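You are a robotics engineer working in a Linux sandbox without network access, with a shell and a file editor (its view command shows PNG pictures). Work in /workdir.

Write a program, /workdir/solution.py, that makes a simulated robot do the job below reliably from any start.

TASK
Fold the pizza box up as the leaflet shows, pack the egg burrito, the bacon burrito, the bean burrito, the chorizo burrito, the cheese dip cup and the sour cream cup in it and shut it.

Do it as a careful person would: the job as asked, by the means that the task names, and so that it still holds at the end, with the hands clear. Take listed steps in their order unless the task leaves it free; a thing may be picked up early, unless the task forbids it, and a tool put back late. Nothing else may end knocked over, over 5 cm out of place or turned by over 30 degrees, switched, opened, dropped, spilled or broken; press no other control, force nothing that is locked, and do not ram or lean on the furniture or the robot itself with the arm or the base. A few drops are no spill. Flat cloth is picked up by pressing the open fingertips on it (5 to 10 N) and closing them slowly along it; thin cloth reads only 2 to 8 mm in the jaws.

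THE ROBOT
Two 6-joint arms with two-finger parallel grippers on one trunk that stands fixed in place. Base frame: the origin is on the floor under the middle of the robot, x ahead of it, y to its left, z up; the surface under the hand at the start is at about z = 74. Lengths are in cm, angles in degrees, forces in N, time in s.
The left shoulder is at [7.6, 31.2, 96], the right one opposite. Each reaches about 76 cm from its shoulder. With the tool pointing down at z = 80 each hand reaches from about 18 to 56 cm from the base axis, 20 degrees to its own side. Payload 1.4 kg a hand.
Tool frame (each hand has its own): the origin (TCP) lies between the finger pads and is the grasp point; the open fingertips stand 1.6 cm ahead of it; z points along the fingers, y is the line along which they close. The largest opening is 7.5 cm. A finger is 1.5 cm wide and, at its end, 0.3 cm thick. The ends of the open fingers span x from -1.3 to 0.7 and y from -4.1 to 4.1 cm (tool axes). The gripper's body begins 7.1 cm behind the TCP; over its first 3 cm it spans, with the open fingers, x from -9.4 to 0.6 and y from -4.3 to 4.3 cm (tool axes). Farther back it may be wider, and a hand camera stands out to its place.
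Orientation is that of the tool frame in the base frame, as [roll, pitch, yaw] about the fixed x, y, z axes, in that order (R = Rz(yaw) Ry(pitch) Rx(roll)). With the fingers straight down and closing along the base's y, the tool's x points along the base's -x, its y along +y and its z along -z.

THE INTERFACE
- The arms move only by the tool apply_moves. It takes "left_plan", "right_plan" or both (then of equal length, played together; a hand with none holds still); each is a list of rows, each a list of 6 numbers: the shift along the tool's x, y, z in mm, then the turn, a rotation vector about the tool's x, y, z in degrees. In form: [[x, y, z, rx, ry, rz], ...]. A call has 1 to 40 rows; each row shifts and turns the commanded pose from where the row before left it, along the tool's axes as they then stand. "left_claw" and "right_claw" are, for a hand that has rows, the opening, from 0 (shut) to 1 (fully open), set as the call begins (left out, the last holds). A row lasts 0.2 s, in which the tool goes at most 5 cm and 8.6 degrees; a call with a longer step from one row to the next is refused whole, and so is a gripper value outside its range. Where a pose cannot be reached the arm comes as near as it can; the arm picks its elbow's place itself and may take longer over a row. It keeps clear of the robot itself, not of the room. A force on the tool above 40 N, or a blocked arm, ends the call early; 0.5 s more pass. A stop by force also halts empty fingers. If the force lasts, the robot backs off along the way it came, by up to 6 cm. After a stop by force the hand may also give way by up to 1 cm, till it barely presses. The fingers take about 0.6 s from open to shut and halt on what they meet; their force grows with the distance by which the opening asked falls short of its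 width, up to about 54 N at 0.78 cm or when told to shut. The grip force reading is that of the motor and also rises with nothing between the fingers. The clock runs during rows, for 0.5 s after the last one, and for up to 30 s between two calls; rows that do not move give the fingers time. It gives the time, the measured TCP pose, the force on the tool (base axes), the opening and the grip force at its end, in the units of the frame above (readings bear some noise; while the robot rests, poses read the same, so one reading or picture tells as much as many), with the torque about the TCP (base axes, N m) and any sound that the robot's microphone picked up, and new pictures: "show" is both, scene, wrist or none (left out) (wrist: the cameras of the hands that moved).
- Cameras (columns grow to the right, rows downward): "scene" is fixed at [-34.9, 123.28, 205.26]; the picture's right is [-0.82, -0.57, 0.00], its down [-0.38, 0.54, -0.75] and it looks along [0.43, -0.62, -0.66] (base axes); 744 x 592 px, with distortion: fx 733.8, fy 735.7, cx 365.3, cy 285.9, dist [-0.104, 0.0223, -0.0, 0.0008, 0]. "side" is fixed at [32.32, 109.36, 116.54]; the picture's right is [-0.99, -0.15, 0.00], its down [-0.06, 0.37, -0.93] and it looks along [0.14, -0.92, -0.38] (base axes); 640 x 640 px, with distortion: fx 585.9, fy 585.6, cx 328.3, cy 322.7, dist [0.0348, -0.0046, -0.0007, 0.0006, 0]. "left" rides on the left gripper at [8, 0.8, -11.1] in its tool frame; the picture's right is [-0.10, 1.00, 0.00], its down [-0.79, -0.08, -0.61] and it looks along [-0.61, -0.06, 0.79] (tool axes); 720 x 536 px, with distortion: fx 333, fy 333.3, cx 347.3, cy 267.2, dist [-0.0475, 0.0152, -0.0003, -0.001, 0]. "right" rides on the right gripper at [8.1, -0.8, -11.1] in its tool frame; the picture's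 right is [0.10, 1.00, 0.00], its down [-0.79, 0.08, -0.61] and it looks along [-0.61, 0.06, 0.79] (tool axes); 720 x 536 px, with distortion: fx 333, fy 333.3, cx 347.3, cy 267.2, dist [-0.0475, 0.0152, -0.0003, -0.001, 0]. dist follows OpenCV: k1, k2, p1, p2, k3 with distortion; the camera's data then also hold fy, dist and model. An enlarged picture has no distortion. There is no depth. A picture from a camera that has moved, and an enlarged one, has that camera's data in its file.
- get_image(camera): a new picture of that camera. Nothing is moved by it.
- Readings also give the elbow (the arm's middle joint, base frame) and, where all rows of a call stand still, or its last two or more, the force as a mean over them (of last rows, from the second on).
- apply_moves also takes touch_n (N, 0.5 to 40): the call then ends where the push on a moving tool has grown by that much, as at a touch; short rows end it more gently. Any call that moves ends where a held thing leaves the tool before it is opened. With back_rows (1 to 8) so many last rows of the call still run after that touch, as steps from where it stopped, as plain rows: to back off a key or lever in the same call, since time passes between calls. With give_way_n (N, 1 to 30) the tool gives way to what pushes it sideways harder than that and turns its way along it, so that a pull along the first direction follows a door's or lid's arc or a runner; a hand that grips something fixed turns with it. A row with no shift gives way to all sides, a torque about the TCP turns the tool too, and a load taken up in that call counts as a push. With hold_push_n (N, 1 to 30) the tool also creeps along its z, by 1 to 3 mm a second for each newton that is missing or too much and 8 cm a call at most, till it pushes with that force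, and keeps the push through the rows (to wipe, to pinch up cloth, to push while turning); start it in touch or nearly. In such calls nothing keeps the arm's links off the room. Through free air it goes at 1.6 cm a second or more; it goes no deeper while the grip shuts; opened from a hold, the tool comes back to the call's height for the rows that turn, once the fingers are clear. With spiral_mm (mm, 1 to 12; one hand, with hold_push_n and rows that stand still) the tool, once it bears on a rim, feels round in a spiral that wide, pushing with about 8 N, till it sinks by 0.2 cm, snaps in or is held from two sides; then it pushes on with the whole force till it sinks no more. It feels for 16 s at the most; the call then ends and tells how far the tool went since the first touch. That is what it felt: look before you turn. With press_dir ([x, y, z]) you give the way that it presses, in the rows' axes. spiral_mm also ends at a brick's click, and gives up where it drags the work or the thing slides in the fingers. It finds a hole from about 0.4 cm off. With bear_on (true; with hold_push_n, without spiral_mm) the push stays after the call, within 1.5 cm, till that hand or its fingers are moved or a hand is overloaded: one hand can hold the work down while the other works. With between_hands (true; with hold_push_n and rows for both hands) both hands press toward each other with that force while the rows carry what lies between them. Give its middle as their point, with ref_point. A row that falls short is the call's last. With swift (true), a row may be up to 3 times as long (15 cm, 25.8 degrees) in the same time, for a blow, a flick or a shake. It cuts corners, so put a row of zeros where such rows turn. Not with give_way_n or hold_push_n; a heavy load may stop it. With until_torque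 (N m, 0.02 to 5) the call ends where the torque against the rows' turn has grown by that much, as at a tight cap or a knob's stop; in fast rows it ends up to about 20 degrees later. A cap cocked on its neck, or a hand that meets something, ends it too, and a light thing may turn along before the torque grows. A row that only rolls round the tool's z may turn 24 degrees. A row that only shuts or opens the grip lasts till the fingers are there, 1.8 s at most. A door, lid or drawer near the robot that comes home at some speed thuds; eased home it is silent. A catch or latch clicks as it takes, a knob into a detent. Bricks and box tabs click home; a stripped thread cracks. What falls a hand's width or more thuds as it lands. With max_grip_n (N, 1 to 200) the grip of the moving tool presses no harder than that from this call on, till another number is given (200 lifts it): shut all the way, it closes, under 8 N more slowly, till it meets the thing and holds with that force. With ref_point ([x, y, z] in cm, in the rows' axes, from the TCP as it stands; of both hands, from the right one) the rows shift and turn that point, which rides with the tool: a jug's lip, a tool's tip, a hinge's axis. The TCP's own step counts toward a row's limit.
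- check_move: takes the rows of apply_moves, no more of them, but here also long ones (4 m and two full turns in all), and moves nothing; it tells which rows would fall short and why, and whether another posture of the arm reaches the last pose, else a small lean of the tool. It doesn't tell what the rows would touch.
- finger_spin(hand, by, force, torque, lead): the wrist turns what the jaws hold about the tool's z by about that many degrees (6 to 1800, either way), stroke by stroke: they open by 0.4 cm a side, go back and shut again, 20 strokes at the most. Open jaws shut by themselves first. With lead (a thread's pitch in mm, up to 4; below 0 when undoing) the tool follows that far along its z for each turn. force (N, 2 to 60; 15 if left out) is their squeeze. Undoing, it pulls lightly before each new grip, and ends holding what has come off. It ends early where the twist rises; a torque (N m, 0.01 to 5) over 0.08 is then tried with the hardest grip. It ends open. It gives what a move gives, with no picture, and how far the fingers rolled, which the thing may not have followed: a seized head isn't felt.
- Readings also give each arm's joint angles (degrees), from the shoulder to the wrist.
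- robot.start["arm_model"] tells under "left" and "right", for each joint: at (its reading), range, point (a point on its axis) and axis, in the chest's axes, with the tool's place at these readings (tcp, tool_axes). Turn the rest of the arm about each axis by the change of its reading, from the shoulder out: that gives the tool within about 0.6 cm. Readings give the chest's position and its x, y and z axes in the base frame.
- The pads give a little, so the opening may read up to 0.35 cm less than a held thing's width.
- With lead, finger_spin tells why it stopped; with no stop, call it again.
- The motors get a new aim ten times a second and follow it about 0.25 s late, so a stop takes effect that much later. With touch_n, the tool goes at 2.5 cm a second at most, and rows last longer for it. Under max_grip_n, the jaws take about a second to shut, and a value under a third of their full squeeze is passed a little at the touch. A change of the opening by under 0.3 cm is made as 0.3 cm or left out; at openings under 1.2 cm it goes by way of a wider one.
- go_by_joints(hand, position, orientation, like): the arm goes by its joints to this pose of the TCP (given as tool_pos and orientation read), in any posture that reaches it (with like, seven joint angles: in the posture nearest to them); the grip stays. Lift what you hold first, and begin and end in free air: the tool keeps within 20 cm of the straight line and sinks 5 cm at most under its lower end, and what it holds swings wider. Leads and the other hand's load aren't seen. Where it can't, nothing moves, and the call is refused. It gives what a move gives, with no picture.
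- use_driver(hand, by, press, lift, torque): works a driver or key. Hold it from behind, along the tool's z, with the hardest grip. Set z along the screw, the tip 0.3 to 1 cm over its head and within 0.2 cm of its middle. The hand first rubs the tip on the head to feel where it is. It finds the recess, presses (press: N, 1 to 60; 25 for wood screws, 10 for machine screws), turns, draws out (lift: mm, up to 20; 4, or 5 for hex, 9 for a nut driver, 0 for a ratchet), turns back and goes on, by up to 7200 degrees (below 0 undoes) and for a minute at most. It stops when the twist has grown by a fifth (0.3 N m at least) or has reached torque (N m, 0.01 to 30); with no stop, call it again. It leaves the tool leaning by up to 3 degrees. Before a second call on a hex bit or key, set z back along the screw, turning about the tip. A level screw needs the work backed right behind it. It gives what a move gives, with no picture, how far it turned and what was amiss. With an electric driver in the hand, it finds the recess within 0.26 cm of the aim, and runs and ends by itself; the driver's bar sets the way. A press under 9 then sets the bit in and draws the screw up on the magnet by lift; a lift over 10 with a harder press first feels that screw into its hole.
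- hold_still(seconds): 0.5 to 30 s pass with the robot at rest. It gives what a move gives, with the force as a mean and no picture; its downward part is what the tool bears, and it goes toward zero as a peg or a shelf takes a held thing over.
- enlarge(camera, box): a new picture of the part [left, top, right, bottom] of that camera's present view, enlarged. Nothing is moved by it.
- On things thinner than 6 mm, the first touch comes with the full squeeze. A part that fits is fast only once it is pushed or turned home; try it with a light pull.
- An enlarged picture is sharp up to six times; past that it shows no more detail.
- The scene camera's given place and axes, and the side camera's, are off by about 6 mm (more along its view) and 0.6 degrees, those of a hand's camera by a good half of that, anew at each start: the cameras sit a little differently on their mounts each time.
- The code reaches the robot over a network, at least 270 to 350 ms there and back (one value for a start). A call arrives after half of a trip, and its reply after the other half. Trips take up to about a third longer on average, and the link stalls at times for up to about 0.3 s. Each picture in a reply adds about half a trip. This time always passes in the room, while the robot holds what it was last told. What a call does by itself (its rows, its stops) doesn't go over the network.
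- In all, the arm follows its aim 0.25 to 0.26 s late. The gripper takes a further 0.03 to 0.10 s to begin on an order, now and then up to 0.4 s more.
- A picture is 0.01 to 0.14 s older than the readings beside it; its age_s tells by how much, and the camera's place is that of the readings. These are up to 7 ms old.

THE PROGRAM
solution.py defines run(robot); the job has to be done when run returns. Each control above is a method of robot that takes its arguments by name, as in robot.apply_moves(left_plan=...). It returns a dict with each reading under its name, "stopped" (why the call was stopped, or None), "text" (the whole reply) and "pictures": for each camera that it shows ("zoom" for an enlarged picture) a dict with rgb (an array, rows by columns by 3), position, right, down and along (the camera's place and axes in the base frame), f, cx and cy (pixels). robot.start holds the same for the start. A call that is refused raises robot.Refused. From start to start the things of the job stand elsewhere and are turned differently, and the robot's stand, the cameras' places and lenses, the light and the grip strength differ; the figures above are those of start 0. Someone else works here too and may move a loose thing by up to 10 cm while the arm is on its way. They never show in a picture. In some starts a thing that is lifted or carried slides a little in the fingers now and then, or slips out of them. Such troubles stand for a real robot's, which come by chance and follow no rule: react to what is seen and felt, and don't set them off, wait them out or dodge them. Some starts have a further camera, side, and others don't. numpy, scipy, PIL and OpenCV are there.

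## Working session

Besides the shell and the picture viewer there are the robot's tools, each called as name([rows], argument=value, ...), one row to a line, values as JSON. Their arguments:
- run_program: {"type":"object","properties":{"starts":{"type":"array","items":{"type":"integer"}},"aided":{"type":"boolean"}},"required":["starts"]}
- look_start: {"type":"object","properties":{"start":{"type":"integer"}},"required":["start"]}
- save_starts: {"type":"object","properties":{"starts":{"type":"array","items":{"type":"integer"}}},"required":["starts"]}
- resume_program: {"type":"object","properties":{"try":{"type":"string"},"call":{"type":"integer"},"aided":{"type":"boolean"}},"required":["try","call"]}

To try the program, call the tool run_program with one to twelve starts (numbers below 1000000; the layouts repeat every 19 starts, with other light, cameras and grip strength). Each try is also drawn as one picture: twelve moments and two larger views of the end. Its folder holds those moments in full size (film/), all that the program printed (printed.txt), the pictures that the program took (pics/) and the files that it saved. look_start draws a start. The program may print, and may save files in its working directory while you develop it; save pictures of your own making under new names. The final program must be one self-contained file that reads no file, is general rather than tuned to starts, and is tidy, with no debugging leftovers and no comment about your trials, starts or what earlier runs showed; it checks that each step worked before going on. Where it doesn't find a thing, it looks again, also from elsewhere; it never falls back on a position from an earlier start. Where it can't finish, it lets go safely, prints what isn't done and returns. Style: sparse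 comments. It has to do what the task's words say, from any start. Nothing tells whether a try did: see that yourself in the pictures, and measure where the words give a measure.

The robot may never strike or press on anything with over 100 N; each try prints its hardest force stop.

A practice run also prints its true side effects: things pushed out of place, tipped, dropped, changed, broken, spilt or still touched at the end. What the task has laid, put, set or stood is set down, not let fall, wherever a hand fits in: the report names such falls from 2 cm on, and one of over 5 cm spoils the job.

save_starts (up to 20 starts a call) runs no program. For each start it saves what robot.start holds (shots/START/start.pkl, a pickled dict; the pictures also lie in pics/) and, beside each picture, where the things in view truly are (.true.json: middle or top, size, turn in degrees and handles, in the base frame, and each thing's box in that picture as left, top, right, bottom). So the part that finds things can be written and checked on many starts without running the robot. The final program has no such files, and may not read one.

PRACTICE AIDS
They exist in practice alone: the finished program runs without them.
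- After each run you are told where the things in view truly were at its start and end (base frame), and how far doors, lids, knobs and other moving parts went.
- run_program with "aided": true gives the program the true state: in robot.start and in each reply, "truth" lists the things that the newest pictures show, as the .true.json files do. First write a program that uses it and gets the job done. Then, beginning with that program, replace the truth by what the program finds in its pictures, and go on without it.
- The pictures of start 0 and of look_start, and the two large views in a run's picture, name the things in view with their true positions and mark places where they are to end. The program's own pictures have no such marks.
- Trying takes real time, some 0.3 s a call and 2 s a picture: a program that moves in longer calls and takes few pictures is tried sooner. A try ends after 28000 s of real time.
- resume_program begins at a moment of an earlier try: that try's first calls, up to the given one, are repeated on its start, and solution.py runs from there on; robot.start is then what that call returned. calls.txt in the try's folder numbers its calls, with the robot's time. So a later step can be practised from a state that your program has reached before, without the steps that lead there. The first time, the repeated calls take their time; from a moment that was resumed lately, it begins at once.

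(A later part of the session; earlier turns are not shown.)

```bash
cd /workdir; for r in runs/075*; do echo $r $(ls -l --time-style=+%T $r/look_*.pkl | awk '{print $6}' | sort | sed -n '1p;$p') $(ls $r/look_*.pkl | wc -l); done; for s in 3 5 12; do dev/lg 075_start$s 0:999 'STEP|LOOK|PRINT|TXT|STOP|GAVE|spot' | cut -c1-230; done
```

```text
runs/075_start10 04:33:27 04:49:50 56
runs/075_start12 04:33:33 04:54:13 63
runs/075_start3 04:33:29 04:49:58 53
runs/075_start5 04:33:27 04:49:23 52
== 075_start3
STEP clearing the table #50 t=126 cpu=29
STEP clearing the table #65 t=171 cpu=43
STEP raising the side walls #80 t=211 cpu=56
 spot [33. -4. -2.]
#89 LOOK l [(204, 2), (229, 3)] [33.4 -4.4 -2.2] b=[-0. -0. -0.1] | TRUE [33.3 -3.9 -3. ] t0
#118 LOOK r [(241, 6), (300, 2)] [31.6 -3.8 -2.2] b=[-0. -0. 0.] fs=72 | TRUE [31.2 -3.8 -2. ] t0 fs=71
STEP raising the side walls #118 t=312 cpu=64
 spot [38. 0. 10.]
#131 LOOK l [(245, 5), (259, 3)] [37.9 0.8 10.1] b=[-0. -0. 0.1] fs=72 | TRUE [37.6 0.8 10. ] t0 fs=71
 TXT 136 ["left hand out of reach, approached as far as the arm can: row 8 (row 8: the arm would meet the robot's body; short by 0.3 cm and 1.0 degrees)"]
PRINT raising the side walls: the left hand could not reach its aim
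#144 LOOK r [(275, 8), (283, 13)] [38.1 0.9 9.8] b=[-0. 0. -0.] fs=72 | TRUE [37.6 0.8 10. ] t0 fs=71
STEP raising the side walls #144 t=380 cpu=70
 TXT 168 ['stopped in row 3 (left hand): the held thing left the tool; the commanded pose is now the measured one']
#177 LOOK l [(221, 25), (215, 11)] [38.5 1.1 10.4] b=[0. -0. 0.] fs=72 ns=75 | TRUE [38.1 1.1 10. ] t0 ns=73
 spot [38. 3. 6.]
STEP moving the box #177 t=469 cpu=73
 spot [38. 3. 6.]
#189 LOOK l [(232, 26), (231, 18)] [38.8 2.9 5.2] b=[-0. -0. 0.] fs=72 ns=74 | TRUE [38.2 2.8 5. ] t0 ns=73
 spot [38. 3. 6.]
STEP squaring the side walls #189 t=498 cpu=76
 TXT 240 ['stopped in row 2 (right hand): the arm was blocked; the commanded pose is now the measured one']
PRINT squaring the side walls: a stop made both hands give way
#250 LOOK r [(220, 14), (250, 12)] [35. 2.5 -0.5] b=[0. 0.1 -0. ] fs=83 ns=86 | TRUE [34.8 2.6 0. ] t0 fs=83 ns=85 nfe=-6 nbe=-6
STEP squaring the side walls #250 t=628 cpu=94
 TXT 276 ['stopped in row 2 (right hand): the arm was blocked (hand on something outside); the commanded pose is now the measured one']
PRINT squaring the side walls: a stop made both hands give way
#287 LOOK r [(354, 33), (233, 24)] [34.8 2.3 -1.6] b=[0. 0.1 -0. ] fs=87 ns=86 | TRUE [34.5 2.5 -1. ] t0 fs=86 ns=85 ffe=-8 nfe=-6 nbe=-6
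STEP folding the front ears #287 t=728 cpu=105
#338 LOOK r [(219, 33), (249, 8)] [32.6 3.6 -8.7] b=[0. 0. -0.2] fs=84 ns=85 ffe=3 nfe=8 | TRUE [32.2 3.5 -8. ] t0 fs=83 ns=85 ffe=2 nfe=8
STEP folding the front ears #338 t=834 cpu=115
PRINT folding the front ears: the right hand has no room
 TXT 345 ['right hand out of reach, approached as far as the arm can: row 4 (row 4: joint 4 at its end (1 is at the shoulder); short by 0.4 cm and 1.0 degrees)']
PRINT folding the front ears: the right hand could not reach its aim
 TXT 346 ['right hand out of reach, approached as far as the arm can: row 1 (row 1: joint 4 at its end (1 is at the shoulder); short by 0.7 cm and 2.0 degrees)']
PRINT folding the front ears: the right hand could not reach its aim
 TXT 347 ['right hand out of reach, approached as far as the arm can: row 1 (row 1: joint 4 at its end (1 is at the shoulder); short by 0.6 cm and 1.0 degrees)']
PRINT folding the front ears: the right hand could not reach its aim
GAVE UP folding the front ears #347
== 075_start5
STEP clearing the table #53 t=139 cpu=31
STEP clearing the table #71 t=176 cpu=34
STEP clearing the table #87 t=211 cpu=37
STEP clearing the table #106 t=262 cpu=51
STEP raising the side walls #120 t=301 cpu=64
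 spot [33. -4. 7.4]
#130 LOOK l [(246, 3), (215, 7)] [33.6 -4.3 6.8] b=[-0. -0. -0.2] | TRUE [33. -5.1 4. ] t0
 TXT 156 ["right hand out of reach, approached as far as the arm can: row 38 (row 38: the arm would meet the robot's body; short by 0.6 cm and 4.0 degrees)", 'the right forearm leant on something, up to 14 N']
PRINT raising the side walls: the right hand could not reach its aim
#162 LOOK r [(283, 8), (330, 2)] [34.6 -1.4 1.6] b=[-0. 0. 0.1] fs=50 | TRUE [34.2 -2.8 -1. ] t0 fs=50
STEP raising the side walls #162 t=432 cpu=73
 TXT 186 ["right hand out of reach, approached as far as the arm can: row 35 (row 35: the arm would meet the robot's body; short by 0.4 cm and 2.0 degrees)", 'the right forearm leant on something, up to 13 N']
PRINT raising the side walls: the right hand could not reach its aim
#192 LOOK r [(303, 4), (257, 13)] [32.5 -2.6 1.6] b=[-0. 0. 0.1] fs=73 | TRUE [31.9 -3.8 -1. ] t0 fs=72
STEP raising the side walls #192 t=516 cpu=77
 spot [38. -4. -10.]
#204 LOOK r [(320, 3), (288, 10)] [37.9 -4.4 -9.5] b=[-0. 0. 0.2] fs=72 | TRUE [37.3 -5.7 -12. ] t0 fs=72
 TXT 228 ['stopped in row 4 (right hand): the force on the tool passed its limit at 40 N (the readings are from after the stop); the commanded pose is now the measured one']
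#228 wedge<side_wall r tip=[-10.6 0.1 1.5] F=[0. 0. 0.] w=0.21 g=51 STOP
#236 LOOK r [(263, 11), (193, 16)] [37.5 -4.5 -10.4] b=[0. 0. -0.] fs=73 ns=72 | TRUE [36.8 -5.7 -13. ] t0 fs=71 ns=71
 spot [38. 0. 0.]
STEP moving the box #236 t=621 cpu=86
 spot [38. 0. 0.]
#248 LOOK r [(256, 1), (274, 2)] [38.6 -0.4 -0.3] b=[-0. 0. -0.] fs=74 ns=72 | TRUE [38.1 -1.6 -2. ] t0 fs=71 ns=71
 spot [38. 0. 0.]
STEP squaring the side walls #248 t=648 cpu=89
 TXT 304 ['stopped in row 2 (right hand): the arm was blocked (hand on something outside); the commanded pose is now the measured one']
PRINT squaring the side walls: a stop made both hands give way
#314 LOOK r [(270, 23), (218, 32)] [34.6 0.1 -5.8] b=[0. -0. -0.1] fs=85 ns=92 | TRUE [34.1 -1. -8. ] t0 fs=84 ns=90 ffe=-4 nfe=-33 nbe=-33
STEP folding the front ears #314 t=782 cpu=107
 TXT 321 ["right hand out of reach, approached as far as the arm can: row 2 (row 2: the arm would meet the robot's body; short by 2.2 cm and 1.0 degrees)"]
PRINT folding the front ears: the right hand could not reach its aim
 TXT 322 ["right hand out of reach, approached as far as the arm can: row 1 (row 1: the arm would meet the robot's body; short by 0.9 cm and 1.0 degrees)"]
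PRINT folding the front ears: the right hand could not reach its aim
 TXT 323 ["right hand out of reach, approached as far as the arm can: row 2 (row 2: the arm would meet the robot's body; short by 0.7 cm and 2.0 degrees)"]
PRINT folding the front ears: the right hand could not reach its aim
 TXT 324 ["right hand out of reach, approached as far as the arm can: row 1 (row 1: the arm would meet the robot's body; short by 0.6 cm and 1.0 degrees)"]
PRINT folding the front ears: the right hand could not reach its aim
 TXT 325 ["right hand out of reach, approached as far as the arm can: row 1 (row 1: the arm would meet the robot's body; short by 0.8 cm and 2.0 degrees)"]
PRINT folding the front ears: the right hand could not reach its aim
GAVE UP folding the front ears #325
== 075_start12
STEP clearing the table #52 t=136 cpu=29
STEP clearing the table #68 t=177 cpu=34
STEP clearing the table #82 t=208 cpu=37
STEP clearing the table #98 t=243 cpu=41
STEP clearing the table #114 t=285 cpu=55
STEP clearing the table #132 t=321 cpu=58
STEP raising the side walls #146 t=365 cpu=72
 TXT 169 ['stopped in row 4 (left hand): the held thing left the tool; the commanded pose is now the measured one']
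#178 LOOK l [(206, 3), (189, 2)] [43.1 6.5 26.5] b=[0. -0. -0.1] ns=71 | TRUE [43.3 6.4 26. ] t0 ns=72
STEP raising the side walls #178 t=440 cpu=75
#203 LOOK l [(216, 2), (227, 1)] [42. 6.9 25.7] b=[0. -0. -0.3] ns=72 | TRUE [42.4 6.7 25. ] t0 ns=71
STEP raising the side walls #203 t=493 cpu=78
#235 LOOK l [(175, 48), (145, 33)] [37.9 4.9 24.9] b=[-0. -0. -0.1] fs=60 ns=83 | TRUE [38.9 4.9 24. ] t0 fs=68 ns=71
 spot [38. 0. 0.]
STEP moving the box #235 t=560 cpu=81
 spot [38. 0. 0.]
 TXT 244 ["left hand out of reach, approached as far as the arm can: row 24 (row 24: the arm would meet the robot's body; short by 1.0 cm and 2.0 degrees)"]
PRINT moving the box: the left hand could not reach its aim
 TXT 247 ["right hand out of reach, approached as far as the arm can: row 27 (row 27: the arm would meet the robot's body; short by 1.0 cm and 1.0 degrees)"]
PRINT moving the box: the right hand could not reach its aim
 TXT 250 ["right hand out of reach, approached as far as the arm can: row 27 (row 27: the arm would meet the robot's body; short by 1.3 cm and 2.0 degrees)"]
PRINT moving the box: the right hand could not reach its aim
 TXT 253 ["right hand out of reach, approached as far as the arm can: row 27 (row 27: the arm would meet the robot's body; short by 0.9 cm and 1.0 degrees)"]
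PRINT moving the box: the right hand could not reach its aim
 TXT 255 ["right hand out of reach, approached as far as the arm can: row 27 (row 27: the arm would meet the robot's body; short by 1.0 cm and 1.0 degrees)"]
PRINT moving the box: the right hand could not reach its aim
STEP squaring the side walls #255 t=644 cpu=84
 TXT 313 ['stopped in row 2 (right hand): the arm was blocked (hand on something outside); the commanded pose is now the measured one']
PRINT squaring the side walls: a stop made both hands give way
#323 LOOK r [(333, 19), (244, 28)] [37.2 0.9 -3.5] b=[0. 0. -0.1] fs=85 ns=89 | TRUE [37.2 0.4 -4. ] t0 fs=84 ns=89 nfe=-22 nbe=-22
STEP folding the front ears #323 t=781 cpu=103
#372 LOOK r [(277, 18), (270, 18)] [37.2 0.8 -3.5] b=[0. 0. -0.2] fs=81 ns=90 ffe=80 nfe=89 | TRUE [37.2 0.4 -4. ] t0 fs=79 ns=90 ffe=79 nfe=3
STEP raising the front wall #372 t=876 cpu=112
#393 LOOK r [(372, 2), (352, 4)] [36. 4.2 -1.7] b=[0. 0. -0.] fs=80 ns=90 ffe=78 nfe=89 top=33 inner=11 | TRUE [36. 3.8 -2. ] t0 ffe=79 nfe=2 top=22 inner=23
STEP raising the front wall #393 t=934 cpu=115
#414 LOOK r [(305, 8), (302, 26)] [35.3 4. -2. ] b=[0. 0. 0.1] fs=80 ns=89 ffe=80 nfe=89 top=29 inner=15 | TRUE [35.3 3.5 -3. ] t0 ns=89 ffe=79 nfe=2 top=21 inner=23
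STEP raising the front wall #414 t=993 cpu=119
 TXT 429 ["left hand out of reach, approached as far as the arm can: row 1 (row 1: the arm can't take that pose from this posture; short by 0.0 cm and 3.0 degrees)"]
PRINT raising the front wall: the left hand could not reach its aim
#441 LOOK r [(285, 10), (298, 31)] [34.5 3.8 -2.2] b=[0. 0. 0.] fs=80 ns=89 ffe=80 nfe=88 top=29 inner=15 | TRUE [34.5 3.3 -3. ] t0 ns=89 ffe=79 nfe=2 top=21 inner=23
STEP raising the front wall #441 t=1063 cpu=123
#462 LOOK r [(313, 12), (299, 32)] [34.6 3.9 -3.7] b=[0. 0. 0.] fs=85 ns=85 ffe=80 nfe=89 top=27 inner=17 | TRUE [34.7 3.5 -4. ] t0 ffe=79 nfe=2 top=21 inner=23
GAVE UP raising the front wall #462
```

```bash
cd /workdir; dev/lg 075_start10 142:256 '.' 'choose' | cut -c1-200
```

```text
== 075_start10
#142 LOOK l [(237, 0), (224, 4)] [37.2 0.3 1.3] b=[-0. -0. 0.] fs=71 ns=71 | TRUE [36.5 0.7 3. ] t0 fs=71 ns=71
 spot [38. 0. 0.]
STEP squaring the side walls #142 t=353 cpu=42
#143 travel<press l tip=[-0.3 7.1 7.1] F=[0.3 0.1 1.2] w=0.00 g=42
#144 press<square_up l tip=[-0.6 7.7 0.1] F=[-1.3 -0.2 -25. ] w=0.00 g=42
#145 set_grip<travel r tip=[-12.1 -45.8 20.5] F=[-0.2 -0.4 -1.1] w=0.00 g=42
#146 travel<overfold r tip=[-15.6 -3. 7.7] F=[0.4 -0.8 1.7] w=0.00 g=42
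#147 AIM r [(130, 5)] [36.6 0.9 1.3] b=[0. -0. -0.2] fs=71 ns=72 | TRUE [36.5 0.7 3. ] t0 fs=71 ns=71
#148 settle<overfold r tip=[-15.6 -3.1 3.3] F=[0.2 -0.5 1. ] w=0.00 g=42
#149 settle<overfold r tip=[-15.6 -3.1 3.3] F=[0.3 -1. 2. ] w=0.00 g=42
#150 settle<overfold r tip=[-15.3 -2.8 3.5] F=[0.3 -0.7 1.3] w=0.00 g=43
#151 settle<overfold r tip=[-15.3 -2.8 3.5] F=[0.4 -0.6 1.2] w=0.00 g=42
#152 overfold<square_up r tip=[-13.3 -2.9 3.5] F=[0.1 -0. -0.1] w=0.00 g=42
#153 overfold<square_up r tip=[-12.8 -3.1 4. ] F=[0.6 -0.6 1. ] w=0.00 g=42
#154 overfold<square_up r tip=[-12.1 -3.1 4.3] F=[1.2 -1. 1.7] w=0.00 g=42
#155 overfold<square_up r tip=[-10.7 -3.1 4.4] F=[1.5 -0.8 1.7] w=0.00 g=42
#156 overfold<square_up r tip=[-9.8 -3.1 4.4] F=[1.9 -0.6 1.5] w=0.00 g=42
#157 overfold<square_up r tip=[-9. -3.2 4.1] F=[2.1 -0.7 1.4] w=0.00 g=42
#158 overfold<square_up r tip=[-8.6 -3.2 3.9] F=[2.8 -0.4 0.6] w=0.00 g=42
#159 overfold<square_up r tip=[-8.5 -3.2 3.9] F=[3.6 -0.3 0.9] w=0.00 g=43
#160 overfold<square_up r tip=[-8.4 -3.2 4. ] F=[4.1 -0.3 0.5] w=0.00 g=42
#161 overfold<square_up r tip=[-7.8 -3.2 3.6] F=[4.1 -0. -0.4] w=0.00 g=42
#162 overfold<square_up r tip=[-7.5 -3.2 3.3] F=[4.2 0.6 -2.6] w=0.00 g=43
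#163 overfold<square_up r tip=[-7.4 -3.3 3.2] F=[4.7 0.5 -3.2] w=0.00 g=42
#164 overfold<square_up r tip=[-7.4 -3.3 3.2] F=[5.1 0.3 -3.9] w=0.00 g=43
#165 overfold<square_up r tip=[-7.3 -3.3 3.2] F=[5.6 0.3 -4.4] w=0.00 g=42
#166 overfold<square_up r tip=[-7.3 -3.3 3.2] F=[6. 0.3 -4.9] w=0.00 g=42
#167 overfold<square_up r tip=[-7.2 -3.2 3.1] F=[6.2 0.3 -5.6] w=0.00 g=42
#168 overfold<square_up r tip=[-7.2 -3.2 3. ] F=[5.1 1.5 -9.2] w=0.00 g=42
#169 overfold<square_up r tip=[-7.1 -3.2 2.9] F=[5.3 1.4 -10.2] w=0.00 g=42
#170 overfold<square_up r tip=[-7. -3.2 2.8] F=[5.5 1.4 -11.1] w=0.00 g=42
#171 overfold<square_up r tip=[-7. -3.3 2.7] F=[5.8 1.2 -11.8] w=0.00 g=42
#172 overfold<square_up r tip=[-7. -3.3 2.6] F=[6. 1.1 -12.4] w=0.00 g=42
#173 overfold<square_up r tip=[-6.9 -3.3 2.6] F=[5.9 1. -12.7] w=0.00 g=42
#174 lift_off<overfold r tip=[-8. -3. 3.2] F=[1.6 -0.1 -2.2] w=0.00 g=43
#175 lift_off<overfold r tip=[-7.5 -2.8 9.6] F=[1.1 -1.3 0.5] w=0.00 g=42
#176 travel<overfold r tip=[15.1 -3. 8.1] F=[-0.1 0. -0.2] w=0.00 g=42
#177 AIM r [(58, 7)] [37.3 0.7 1. ] b=[-0. 0. -0.] fs=70 ns=90 | TRUE [36.6 0.7 3. ] t0 fs=70 ns=86 nbe=-11
#178 settle<overfold r tip=[14.9 -2.8 3.5] F=[-0.3 -0.6 0.5] w=0.00 g=42
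#179 settle<overfold r tip=[14.9 -3. 3.5] F=[-0.3 -0.6 0.5] w=0.00 g=43
#180 overfold<square_up r tip=[12.8 -3. 2.9] F=[-0.7 -0.6 1.2] w=0.00 g=43
#181 overfold<square_up r tip=[12.4 -3. 4. ] F=[-1.1 -0.9 1.3] w=0.00 g=42
#182 overfold<square_up r tip=[11.6 -3.1 4.4] F=[-1.3 -0.8 1.3] w=0.00 g=42
#183 overfold<square_up r tip=[10.6 -3.1 4.4] F=[-2.1 -1.1 2.5] w=0.00 g=42
#184 overfold<square_up r tip=[9.9 -3.1 4.3] F=[-2.5 -1.2 2.7] w=0.00 g=43
#185 overfold<square_up r tip=[9.4 -3.2 4.5] F=[-3.3 -1. 2.3] w=0.00 g=42
#186 overfold<square_up r tip=[9.2 -3.1 4.4] F=[-3.8 -0.9 1.8] w=0.00 g=42
#187 overfold<square_up r tip=[8.5 -3.1 4.5] F=[-3.8 -0.5 0.7] w=0.00 g=42
#188 overfold<square_up r tip=[7.9 -3. 4.2] F=[-4.2 -0.9 0.4] w=0.00 g=42
#189 overfold<square_up r tip=[7.6 -2.8 3.8] F=[-3.9 -1.2 -0.2] w=0.00 g=42
#190 overfold<square_up r tip=[7.8 -2.7 3.4] F=[-4.5 -1.8 -0.7] w=0.00 g=42
#191 overfold<square_up r tip=[7.4 -2.8 3.6] F=[-4.8 -1.6 -1.5] w=0.00 g=42
#192 overfold<square_up r tip=[7.2 -3. 3.6] F=[-5.5 -1.6 -2.6] w=0.00 g=42
#193 overfold<square_up r tip=[7. -3. 3.5] F=[-5.9 -1.7 -3.3] w=0.00 g=42
#194 overfold<square_up r tip=[6.9 -3. 3.3] F=[-6.6 -2.1 -3.5] w=0.00 g=43
#195 overfold<square_up r tip=[7.1 -3. 3.1] F=[-5.2 -1.2 -6.2] w=0.00 g=42
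#196 overfold<square_up r tip=[6.8 -3.1 2.8] F=[-6. -1.7 -6.5] w=0.00 g=42
 TXT 197 ['stopped in row 2 (right hand): the arm was blocked (hand on something outside); the commanded pose is now the measured one']
PRINT squaring the side walls: a stop made both hands give way
#198 lift_off<let_go r tip=[8.3 -2.6 3.7] F=[0.6 0.6 -0.4] w=0.00 g=42
#199 lift_off<let_go r tip=[7.3 -3.3 8.3] F=[1.9 1.1 2.5] w=0.00 g=43
#200 lift_off<let_go l tip=[-0.8 6.6 0.7] F=[0. -0.1 0.1] w=0.00 g=42
#201 lift_off<let_go l tip=[-0.6 6.9 6.1] F=[-0. -0.2 3.4] w=0.00 g=43
#202 travel<park l tip=[-10.1 45.8 21.1] F=[-0.8 -1.1 -6.5] w=0.00 g=42
#203 travel<park r tip=[-12.2 -46.6 22. ] F=[2.9 -0.2 -6.3] w=0.00 g=43
#204 travel<overlook r tip=[-16.6 -6.2 31.5] F=[2.5 1.7 4.3] w=7.48 g=0
#206 travel<overlook r tip=[-0.6 -17.6 20.5] F=[3.3 -0.5 5.4] w=7.48 g=0
#207 LOOK r [(294, 29), (223, 35)] [34.9 0.3 -3.7] b=[-0. 0. 0.] fs=84 ns=87 | TRUE [34.6 0.7 -2. ] t0 fs=84 ns=86 ffe=-4 nfe=-10 nbe=-10
STEP folding the front ears #207 t=479 cpu=59
#208 travel<park r tip=[-6. -47.1 22.2] F=[2.9 0.2 -7.2] w=7.48 g=0
#209 travel<press l tip=[-0.2 19.7 6.8] F=[0.2 -1.3 3.4] w=0.00 g=42
#210 press<square_up l tip=[-0.3 20. 0.3] F=[-0.8 -1.8 -19.3] w=0.00 g=42
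#211 set_grip<travel r tip=[-6.2 -47.1 22.3] F=[3. 0.4 -7.8] w=0.00 g=42
#212 travel<overfold r tip=[-15.5 -15.3 9. ] F=[0.4 3.4 -6.8] w=0.00 g=43
#213 AIM r [(46, 57)] [34.9 0.3 -3.7] b=[-0. 0. 0.] fs=84 ns=87 | TRUE [34.6 0.7 -2. ] t0 ns=86 fbe=-4 nfe=-10 nbe=-10
#214 settle<overfold r tip=[-15.8 -15.2 4.6] F=[1. 2.9 -6. ] w=0.00 g=42
#215 settle<overfold r tip=[-14.6 -14.5 3.7] F=[1.3 2.3 -4.6] w=0.00 g=43
#216 overfold<square_up r tip=[-13.2 -15. 4.4] F=[0.7 3.1 -6. ] w=0.00 g=42
#217 overfold<square_up r tip=[-13. -14.7 3.8] F=[0.6 3.4 -6.9] w=0.00 g=42
#218 overfold<square_up r tip=[-11.9 -14.8 3.9] F=[2. 3.7 -6.8] w=0.00 g=42
#219 overfold<square_up r tip=[-11.4 -14.7 3.9] F=[1.7 4.5 -9.1] w=0.00 g=42
#220 overfold<square_up r tip=[-10.1 -14.5 3.5] F=[2.5 4. -6.1] w=0.00 g=42
#221 overfold<square_up r tip=[-9.5 -14.4 3.6] F=[3.6 4.4 -4.4] w=0.00 g=42
#222 overfold<square_up r tip=[-8.8 -14.2 3.5] F=[4.2 4.4 -3.2] w=0.00 g=42
#223 overfold<square_up r tip=[-8.5 -13.8 3.7] F=[4.1 5.6 -2.9] w=0.00 g=42
#224 overfold<square_up r tip=[-8.3 -12.8 3.9] F=[4.1 6. -2.9] w=0.00 g=42
#225 overfold<square_up r tip=[-8.4 -10.9 4.2] F=[3.5 4.8 -3.7] w=0.00 g=42
#226 overfold<square_up r tip=[-9. -9.6 4. ] F=[2.9 4.1 -3.3] w=0.00 g=42
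#227 overfold<square_up r tip=[-10. -8.6 3.8] F=[2.4 3.6 -3.4] w=0.00 g=42
#228 overfold<square_up r tip=[-10.1 -7.5 3.3] F=[1.6 3.7 -3.6] w=0.00 g=43
#229 overfold<square_up r tip=[-9.1 -13.8 4.6] F=[2.7 1.3 -2.8] w=0.00 g=42
#230 lift_off<overfold r tip=[-10.8 -14.6 5.5] F=[1.8 1.4 -2.8] w=0.00 g=42
#231 lift_off<overfold r tip=[-10.1 -14.2 12.5] F=[2.5 1.3 -1.8] w=0.00 g=42
#232 travel<overfold r tip=[12.4 -14.9 7.4] F=[2.3 1.1 2.4] w=0.00 g=42
#233 AIM r [(49, 22)] [35.1 -0.2 -3.5] b=[-0. 0. -0.1] fs=83 ns=87 nfe=90 | TRUE [34.6 0.7 -2. ] t0 ffe=-4 fbe=-4 nbe=-10
#234 settle<overfold r tip=[11.9 -15.3 2.7] F=[1.9 1.4 1.6] w=0.00 g=42
#235 settle<overfold r tip=[12.9 -14.7 3.2] F=[1.8 1.3 1.5] w=0.00 g=42
#236 overfold<square_up r tip=[9.8 -15.2 2.7] F=[1.6 1.2 1.8] w=0.00 g=42
#237 overfold<square_up r tip=[9.7 -15.1 3.3] F=[1.6 1.5 2.2] w=0.00 g=42
#238 overfold<square_up r tip=[8.6 -14.7 3.6] F=[1.4 1.6 2. ] w=0.00 g=43
#239 overfold<square_up r tip=[7.3 -13.6 3.8] F=[1.6 1.7 2.1] w=0.00 g=42
#240 overfold<square_up r tip=[6.4 -12.3 3.9] F=[1.7 1.6 2.1] w=0.00 g=42
#241 overfold<square_up r tip=[6.2 -11.5 4.1] F=[1.6 2.1 0.8] w=0.00 g=42
#242 overfold<square_up r tip=[5.8 -10.3 4. ] F=[1.7 2. 0.8] w=0.00 g=42
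#243 overfold<square_up r tip=[6.4 -9. 3.9] F=[1.9 2.2 1.1] w=0.00 g=42
#244 overfold<square_up r tip=[7.1 -7.6 3.9] F=[2.1 2. 1.3] w=0.00 g=42
#245 overfold<square_up r tip=[8.5 -6.7 3.7] F=[2.1 1.9 1.5] w=0.00 g=42
#246 overfold<square_up r tip=[5.4 -13.6 3.3] F=[2.3 1.6 1.5] w=0.00 g=42
#247 lift_off<overfold r tip=[3.8 -14.4 3.3] F=[2.2 1.4 -0.3] w=0.00 g=42
#248 lift_off<overfold r tip=[4.4 -14.3 10. ] F=[2.7 1.4 2.2] w=0.00 g=43
#249 lift_off<square_up l tip=[-0.2 20.4 0.5] F=[0. -0.5 -0.5] w=0.00 g=43
#250 lift_off<square_up l tip=[-0.2 20.5 6.5] F=[-0.2 -0.8 -0.7] w=0.00 g=42
#251 travel<park l tip=[-11.6 45.8 21.2] F=[-0.7 -1.3 -7.6] w=0.00 g=43
#252 travel<overlook r tip=[-13.7 -7.9 25.7] F=[2.2 2.4 3.2] w=7.45 g=0
#254 travel<overlook r tip=[-4.6 -14. 14.6] F=[4.6 4.9 -4.8] w=7.45 g=0
#255 LOOK r [(249, 29), (269, 22)] [35.1 -0. -3.6] b=[0. 0. -0.3] fs=80 ns=88 ffe=82 nfe=88 | TRUE [34.7 0.7 -2. ] t0 fs=78 ns=86 ffe=81 nfe=2 nbe=-10
STEP raising the front wall #255 t=577 cpu=69
#256 travel<park r tip=[-6.1 -46.7 22.2] F=[2.9 -0.1 -6.6] w=7.45 g=0
```

```bash
cd /workdir; cat dev/m dev/mont.py dev/data.py dev/lab.py dev/viz.py; dev/m 075_start10 200:256 3 640
```

```text
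#!/usr/bin/env python3
# usage: m [run] [first:last] [cols] [width]  -> /tmp/a.png from look_*.pkl
import sys,glob,pickle,cv2,numpy as np
sys.path.insert(0,'/workdir/dev')
from viz import sheet,label
a=sys.argv[1:]+[None]*4
d=sorted(glob.glob(f'/workdir/runs/{a[0] if a[0] not in(None,"-") else ""}*'))[-1]
lo,hi=map(int,(a[1] or '0:9999').split(':')); ims=[]
for f in sorted(glob.glob(d+'/look_*.pkl')):
    n=int(f[-8:-4])
    if lo<=n<=hi:
        x=pickle.load(open(f,'rb')); ims.append(label(np.ascontiguousarray(cv2.imdecode(x['picture']['rgb'],1)[...,::-1]),f"{n} {x['camera'][0]}"))
sheet(ims,int(a[2] or 4),int(a[3] or 360)); print(d,len(ims))
import sys,cv2,numpy as np,glob
# usage: mont.py run cols width names...
run=sys.argv[1]; cols=int(sys.argv[2]); W=int(sys.argv[3])
d=glob.glob(f'/workdir/runs/{run}_*')[0]
fs=[]
for n in sys.argv[4:]:
    fs+=sorted(glob.glob(f'{d}/pics/{n}*.png')) or sorted(glob.glob(f'{d}/{n}*.png')) or sorted(glob.glob(f'{d}/{n}*.jpg'))
H=int(W*0.77); ims=[]
for f in fs:
    im=cv2.imread(f); s=min(W/im.shape[1],H/im.shape[0]); im=cv2.resize(im,None,fx=s,fy=s,interpolation=cv2.INTER_AREA)
    c=np.zeros((H,W,3),np.uint8); c[:im.shape[0],:im.shape[1]]=im[:H,:W]
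    cv2.putText(c,f.split('/')[-1][:-4],(4,16),0,0.55,(0,0,255),2); ims.append(c)
while len(ims)%cols: ims.append(ims[0]*0)
cv2.imwrite('/tmp/a.png',np.vstack([np.hstack(ims[i:i+cols]) for i in range(0,len(ims),cols)]))
"""recorded views with truth"""
import sys,glob,pickle,copy; sys.path.insert(0,'/workdir/dev')
from viz import *
import core
def states(run):
    S=[]; fh=open(f'/workdir/runs/{run}/state.pkl','rb')
    try:
        while 1: S.append(pickle.load(fh))
    except EOFError: return S
def last_state(run): return states(run)[-1]
def views_of(run,lo=0,hi=9999,hide=True):
    leaf=last_state(run)[2]['leaflet']
    fs=sorted(glob.glob(f'/workdir/runs/{run}/look_*.pkl')); last=None
    for f in fs[::-1]:
        last=pickle.load(open(f,'rb'))
        if 'arms' in last: break
    for f in fs:
        if not lo<=int(f[-8:-4])<=hi: continue
        d=pickle.load(open(f,'rb'))
        if 'arms' not in d: continue
        d['picture']['rgb']=cv2.imdecode(d['picture']['rgb'],1)
        for a,b in zip(d['arms'],last['arms']): a.offsets,a.shift,a.white=b.offsets,b.shift,b.white
        arm=[a for a in d['arms'] if a.name==d['camera']][0]
        v=View(d['picture'],arm)
        for e in d['arms']: v.hide(*e.balls(e.joints(e.pose)[0],e.opening))
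        if leaf is not None and hide: v.hide(at(leaf[0],LEAFLET_BALLS),np.full(len(LEAFLET_BALLS),2.4))
        d['bgr']=np.ascontiguousarray(d['picture']['rgb'][...,::-1]); d['all']=last['items']
        yield v,d
"""offline planning helper"""
import sys,time; sys.path.insert(0,'/workdir/dev')
from core import *
np.set_printoptions(suppress=True,precision=1,linewidth=200)
def leaf(x,y,a): return (flat(x,y,a)@pose(R=turn(V,-60))@pose((15.5,0,0)),np.array([15.5,21.3,.3]))
class Off(Job):
    def __init__(s,place,up=(),foot=(60,0,0),**angles):
        s.left,s.right=s.arms=Arm('left'),Arm('right'); s.items={}; s.leaflet=leaf(*foot); s.angles=np.zeros(len(NAMES)); s.random=np.random.default_rng(0); s.firm=(); s.packed=[]
        s.place=place_of(place)
        for a in s.arms: a.aim=a.reading=pose((27,46*a.side,100),DOWN)
        for n in up: s.expect(n,90)
        for n,a in angles.items(): s.expect(n.replace('_',' '),a)
    def why(s,arm,way,opening=0,skip=()):
        q,slack=arm.joints(way); m,r=arm.balls(q,opening)
        print('q',q[[0,len(q)//2,-1]].round().tolist()); print('slack',slack); print('bar',block_gap(m,r,CROSSBAR)); print('table',(m[...,4:,2]-r[4:]).min(-1)-74); print('leaf',block_gap(m,r,s.leaflet))
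        for n,b in zip([n for n in NAMES if n not in skip],s.panel_blocks(skip)):
            g=block_gap(m[...,FINGER_BALLS:,:],r[FINGER_BALLS:],b)
            if g.min()<1: print(n,g)
TRAY=SIDES+FRONT_EARS+FRONT+BACK_EARS
def zx(T): return f'z={np.round(T[:3,2],2).tolist()} x={np.round(T[:3,0],2).tolist()}'
import sys; sys.path.insert(0,'/workdir/dev')
from core import *
def draw(view,state,im=None,col=(255,0,0),allp=False):
    im=np.ascontiguousarray(im)
    F=frames_in_camera(view,state)
    if allp:
        P=at(F[EDGE_PANEL],EDGE_POINT); vis=card_depth(F,P)>1-.5/norm(P); px=view.pixels(P)[vis&(P[:,2]>2)]
    else: px=outline_in_view(view,F)[2]
    for p in px: cv2.circle(im,(int(p[0]*8),int(p[1]*8)),8,col,-1,cv2.LINE_AA,3)
    return im
def sheet(ims,cols,W,name='/tmp/a.png'):
    o=[]; H=int(W*.75)
    for im in ims:
        s=min(W/im.shape[1],H/im.shape[0]); r=cv2.resize(im,None,fx=s,fy=s,interpolation=cv2.INTER_AREA); c=np.zeros((H,W,3),np.uint8); c[:r.shape[0],:r.shape[1]]=r[:H,:W]; o.append(c)
    while len(o)%cols: o.append(o[0]*0)
    cv2.imwrite(name,np.vstack([np.hstack(o[i:i+cols]) for i in range(0,len(o),cols)]))
def label(im,t): cv2.putText(im,t,(5,26),0,.9,(0,0,255),2); return im
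def tool(S,h): return pose(S[h+'_tool_pos'],Rotation.from_euler('xyz',S[h+'_orientation'],degrees=True).as_matrix())
np.set_printoptions(suppress=True,precision=2,linewidth=200)
def view_of(d,arms):
    a=arms.get(d['camera'])
    if a: a.reading=d['reading']
    return View(d['picture'],a)
def calib(D,n=99,noise=(1.5,-1,2)):
    arms={h:Arm(h) for h in('left','right')}; S=[]; pl=D[0]['truth'][0]+[noise[0],noise[1],0,0,0,noise[2]]
    for h,a in arms.items():
        Dh=[d for d in D if d['camera']==h]
        sh=[mount_shift(view_of(d,arms),d['opening']) for d in Dh[:n+4]]; a.shift=np.median([x for x in sh if x is not None],0); k=0
        for d in Dh:
            v=view_of(d,arms); x=np.zeros(27); x[PLACE]=pl; sp=np.zeros(27); sp[:6]=[3,3,3,1.5,1.5,1]
            f=fit_box(v,x,sp,(40,28,20,14,10,7,5,3.5,2.5,2,1.6))
            if f.agree>100 and f.disagree<.25*f.agree and k<n: S.append((a,v,f)); k+=1
    return arms,calibrate(list(arms.values()),S,pl)
/workdir/runs/075_start10 6
```

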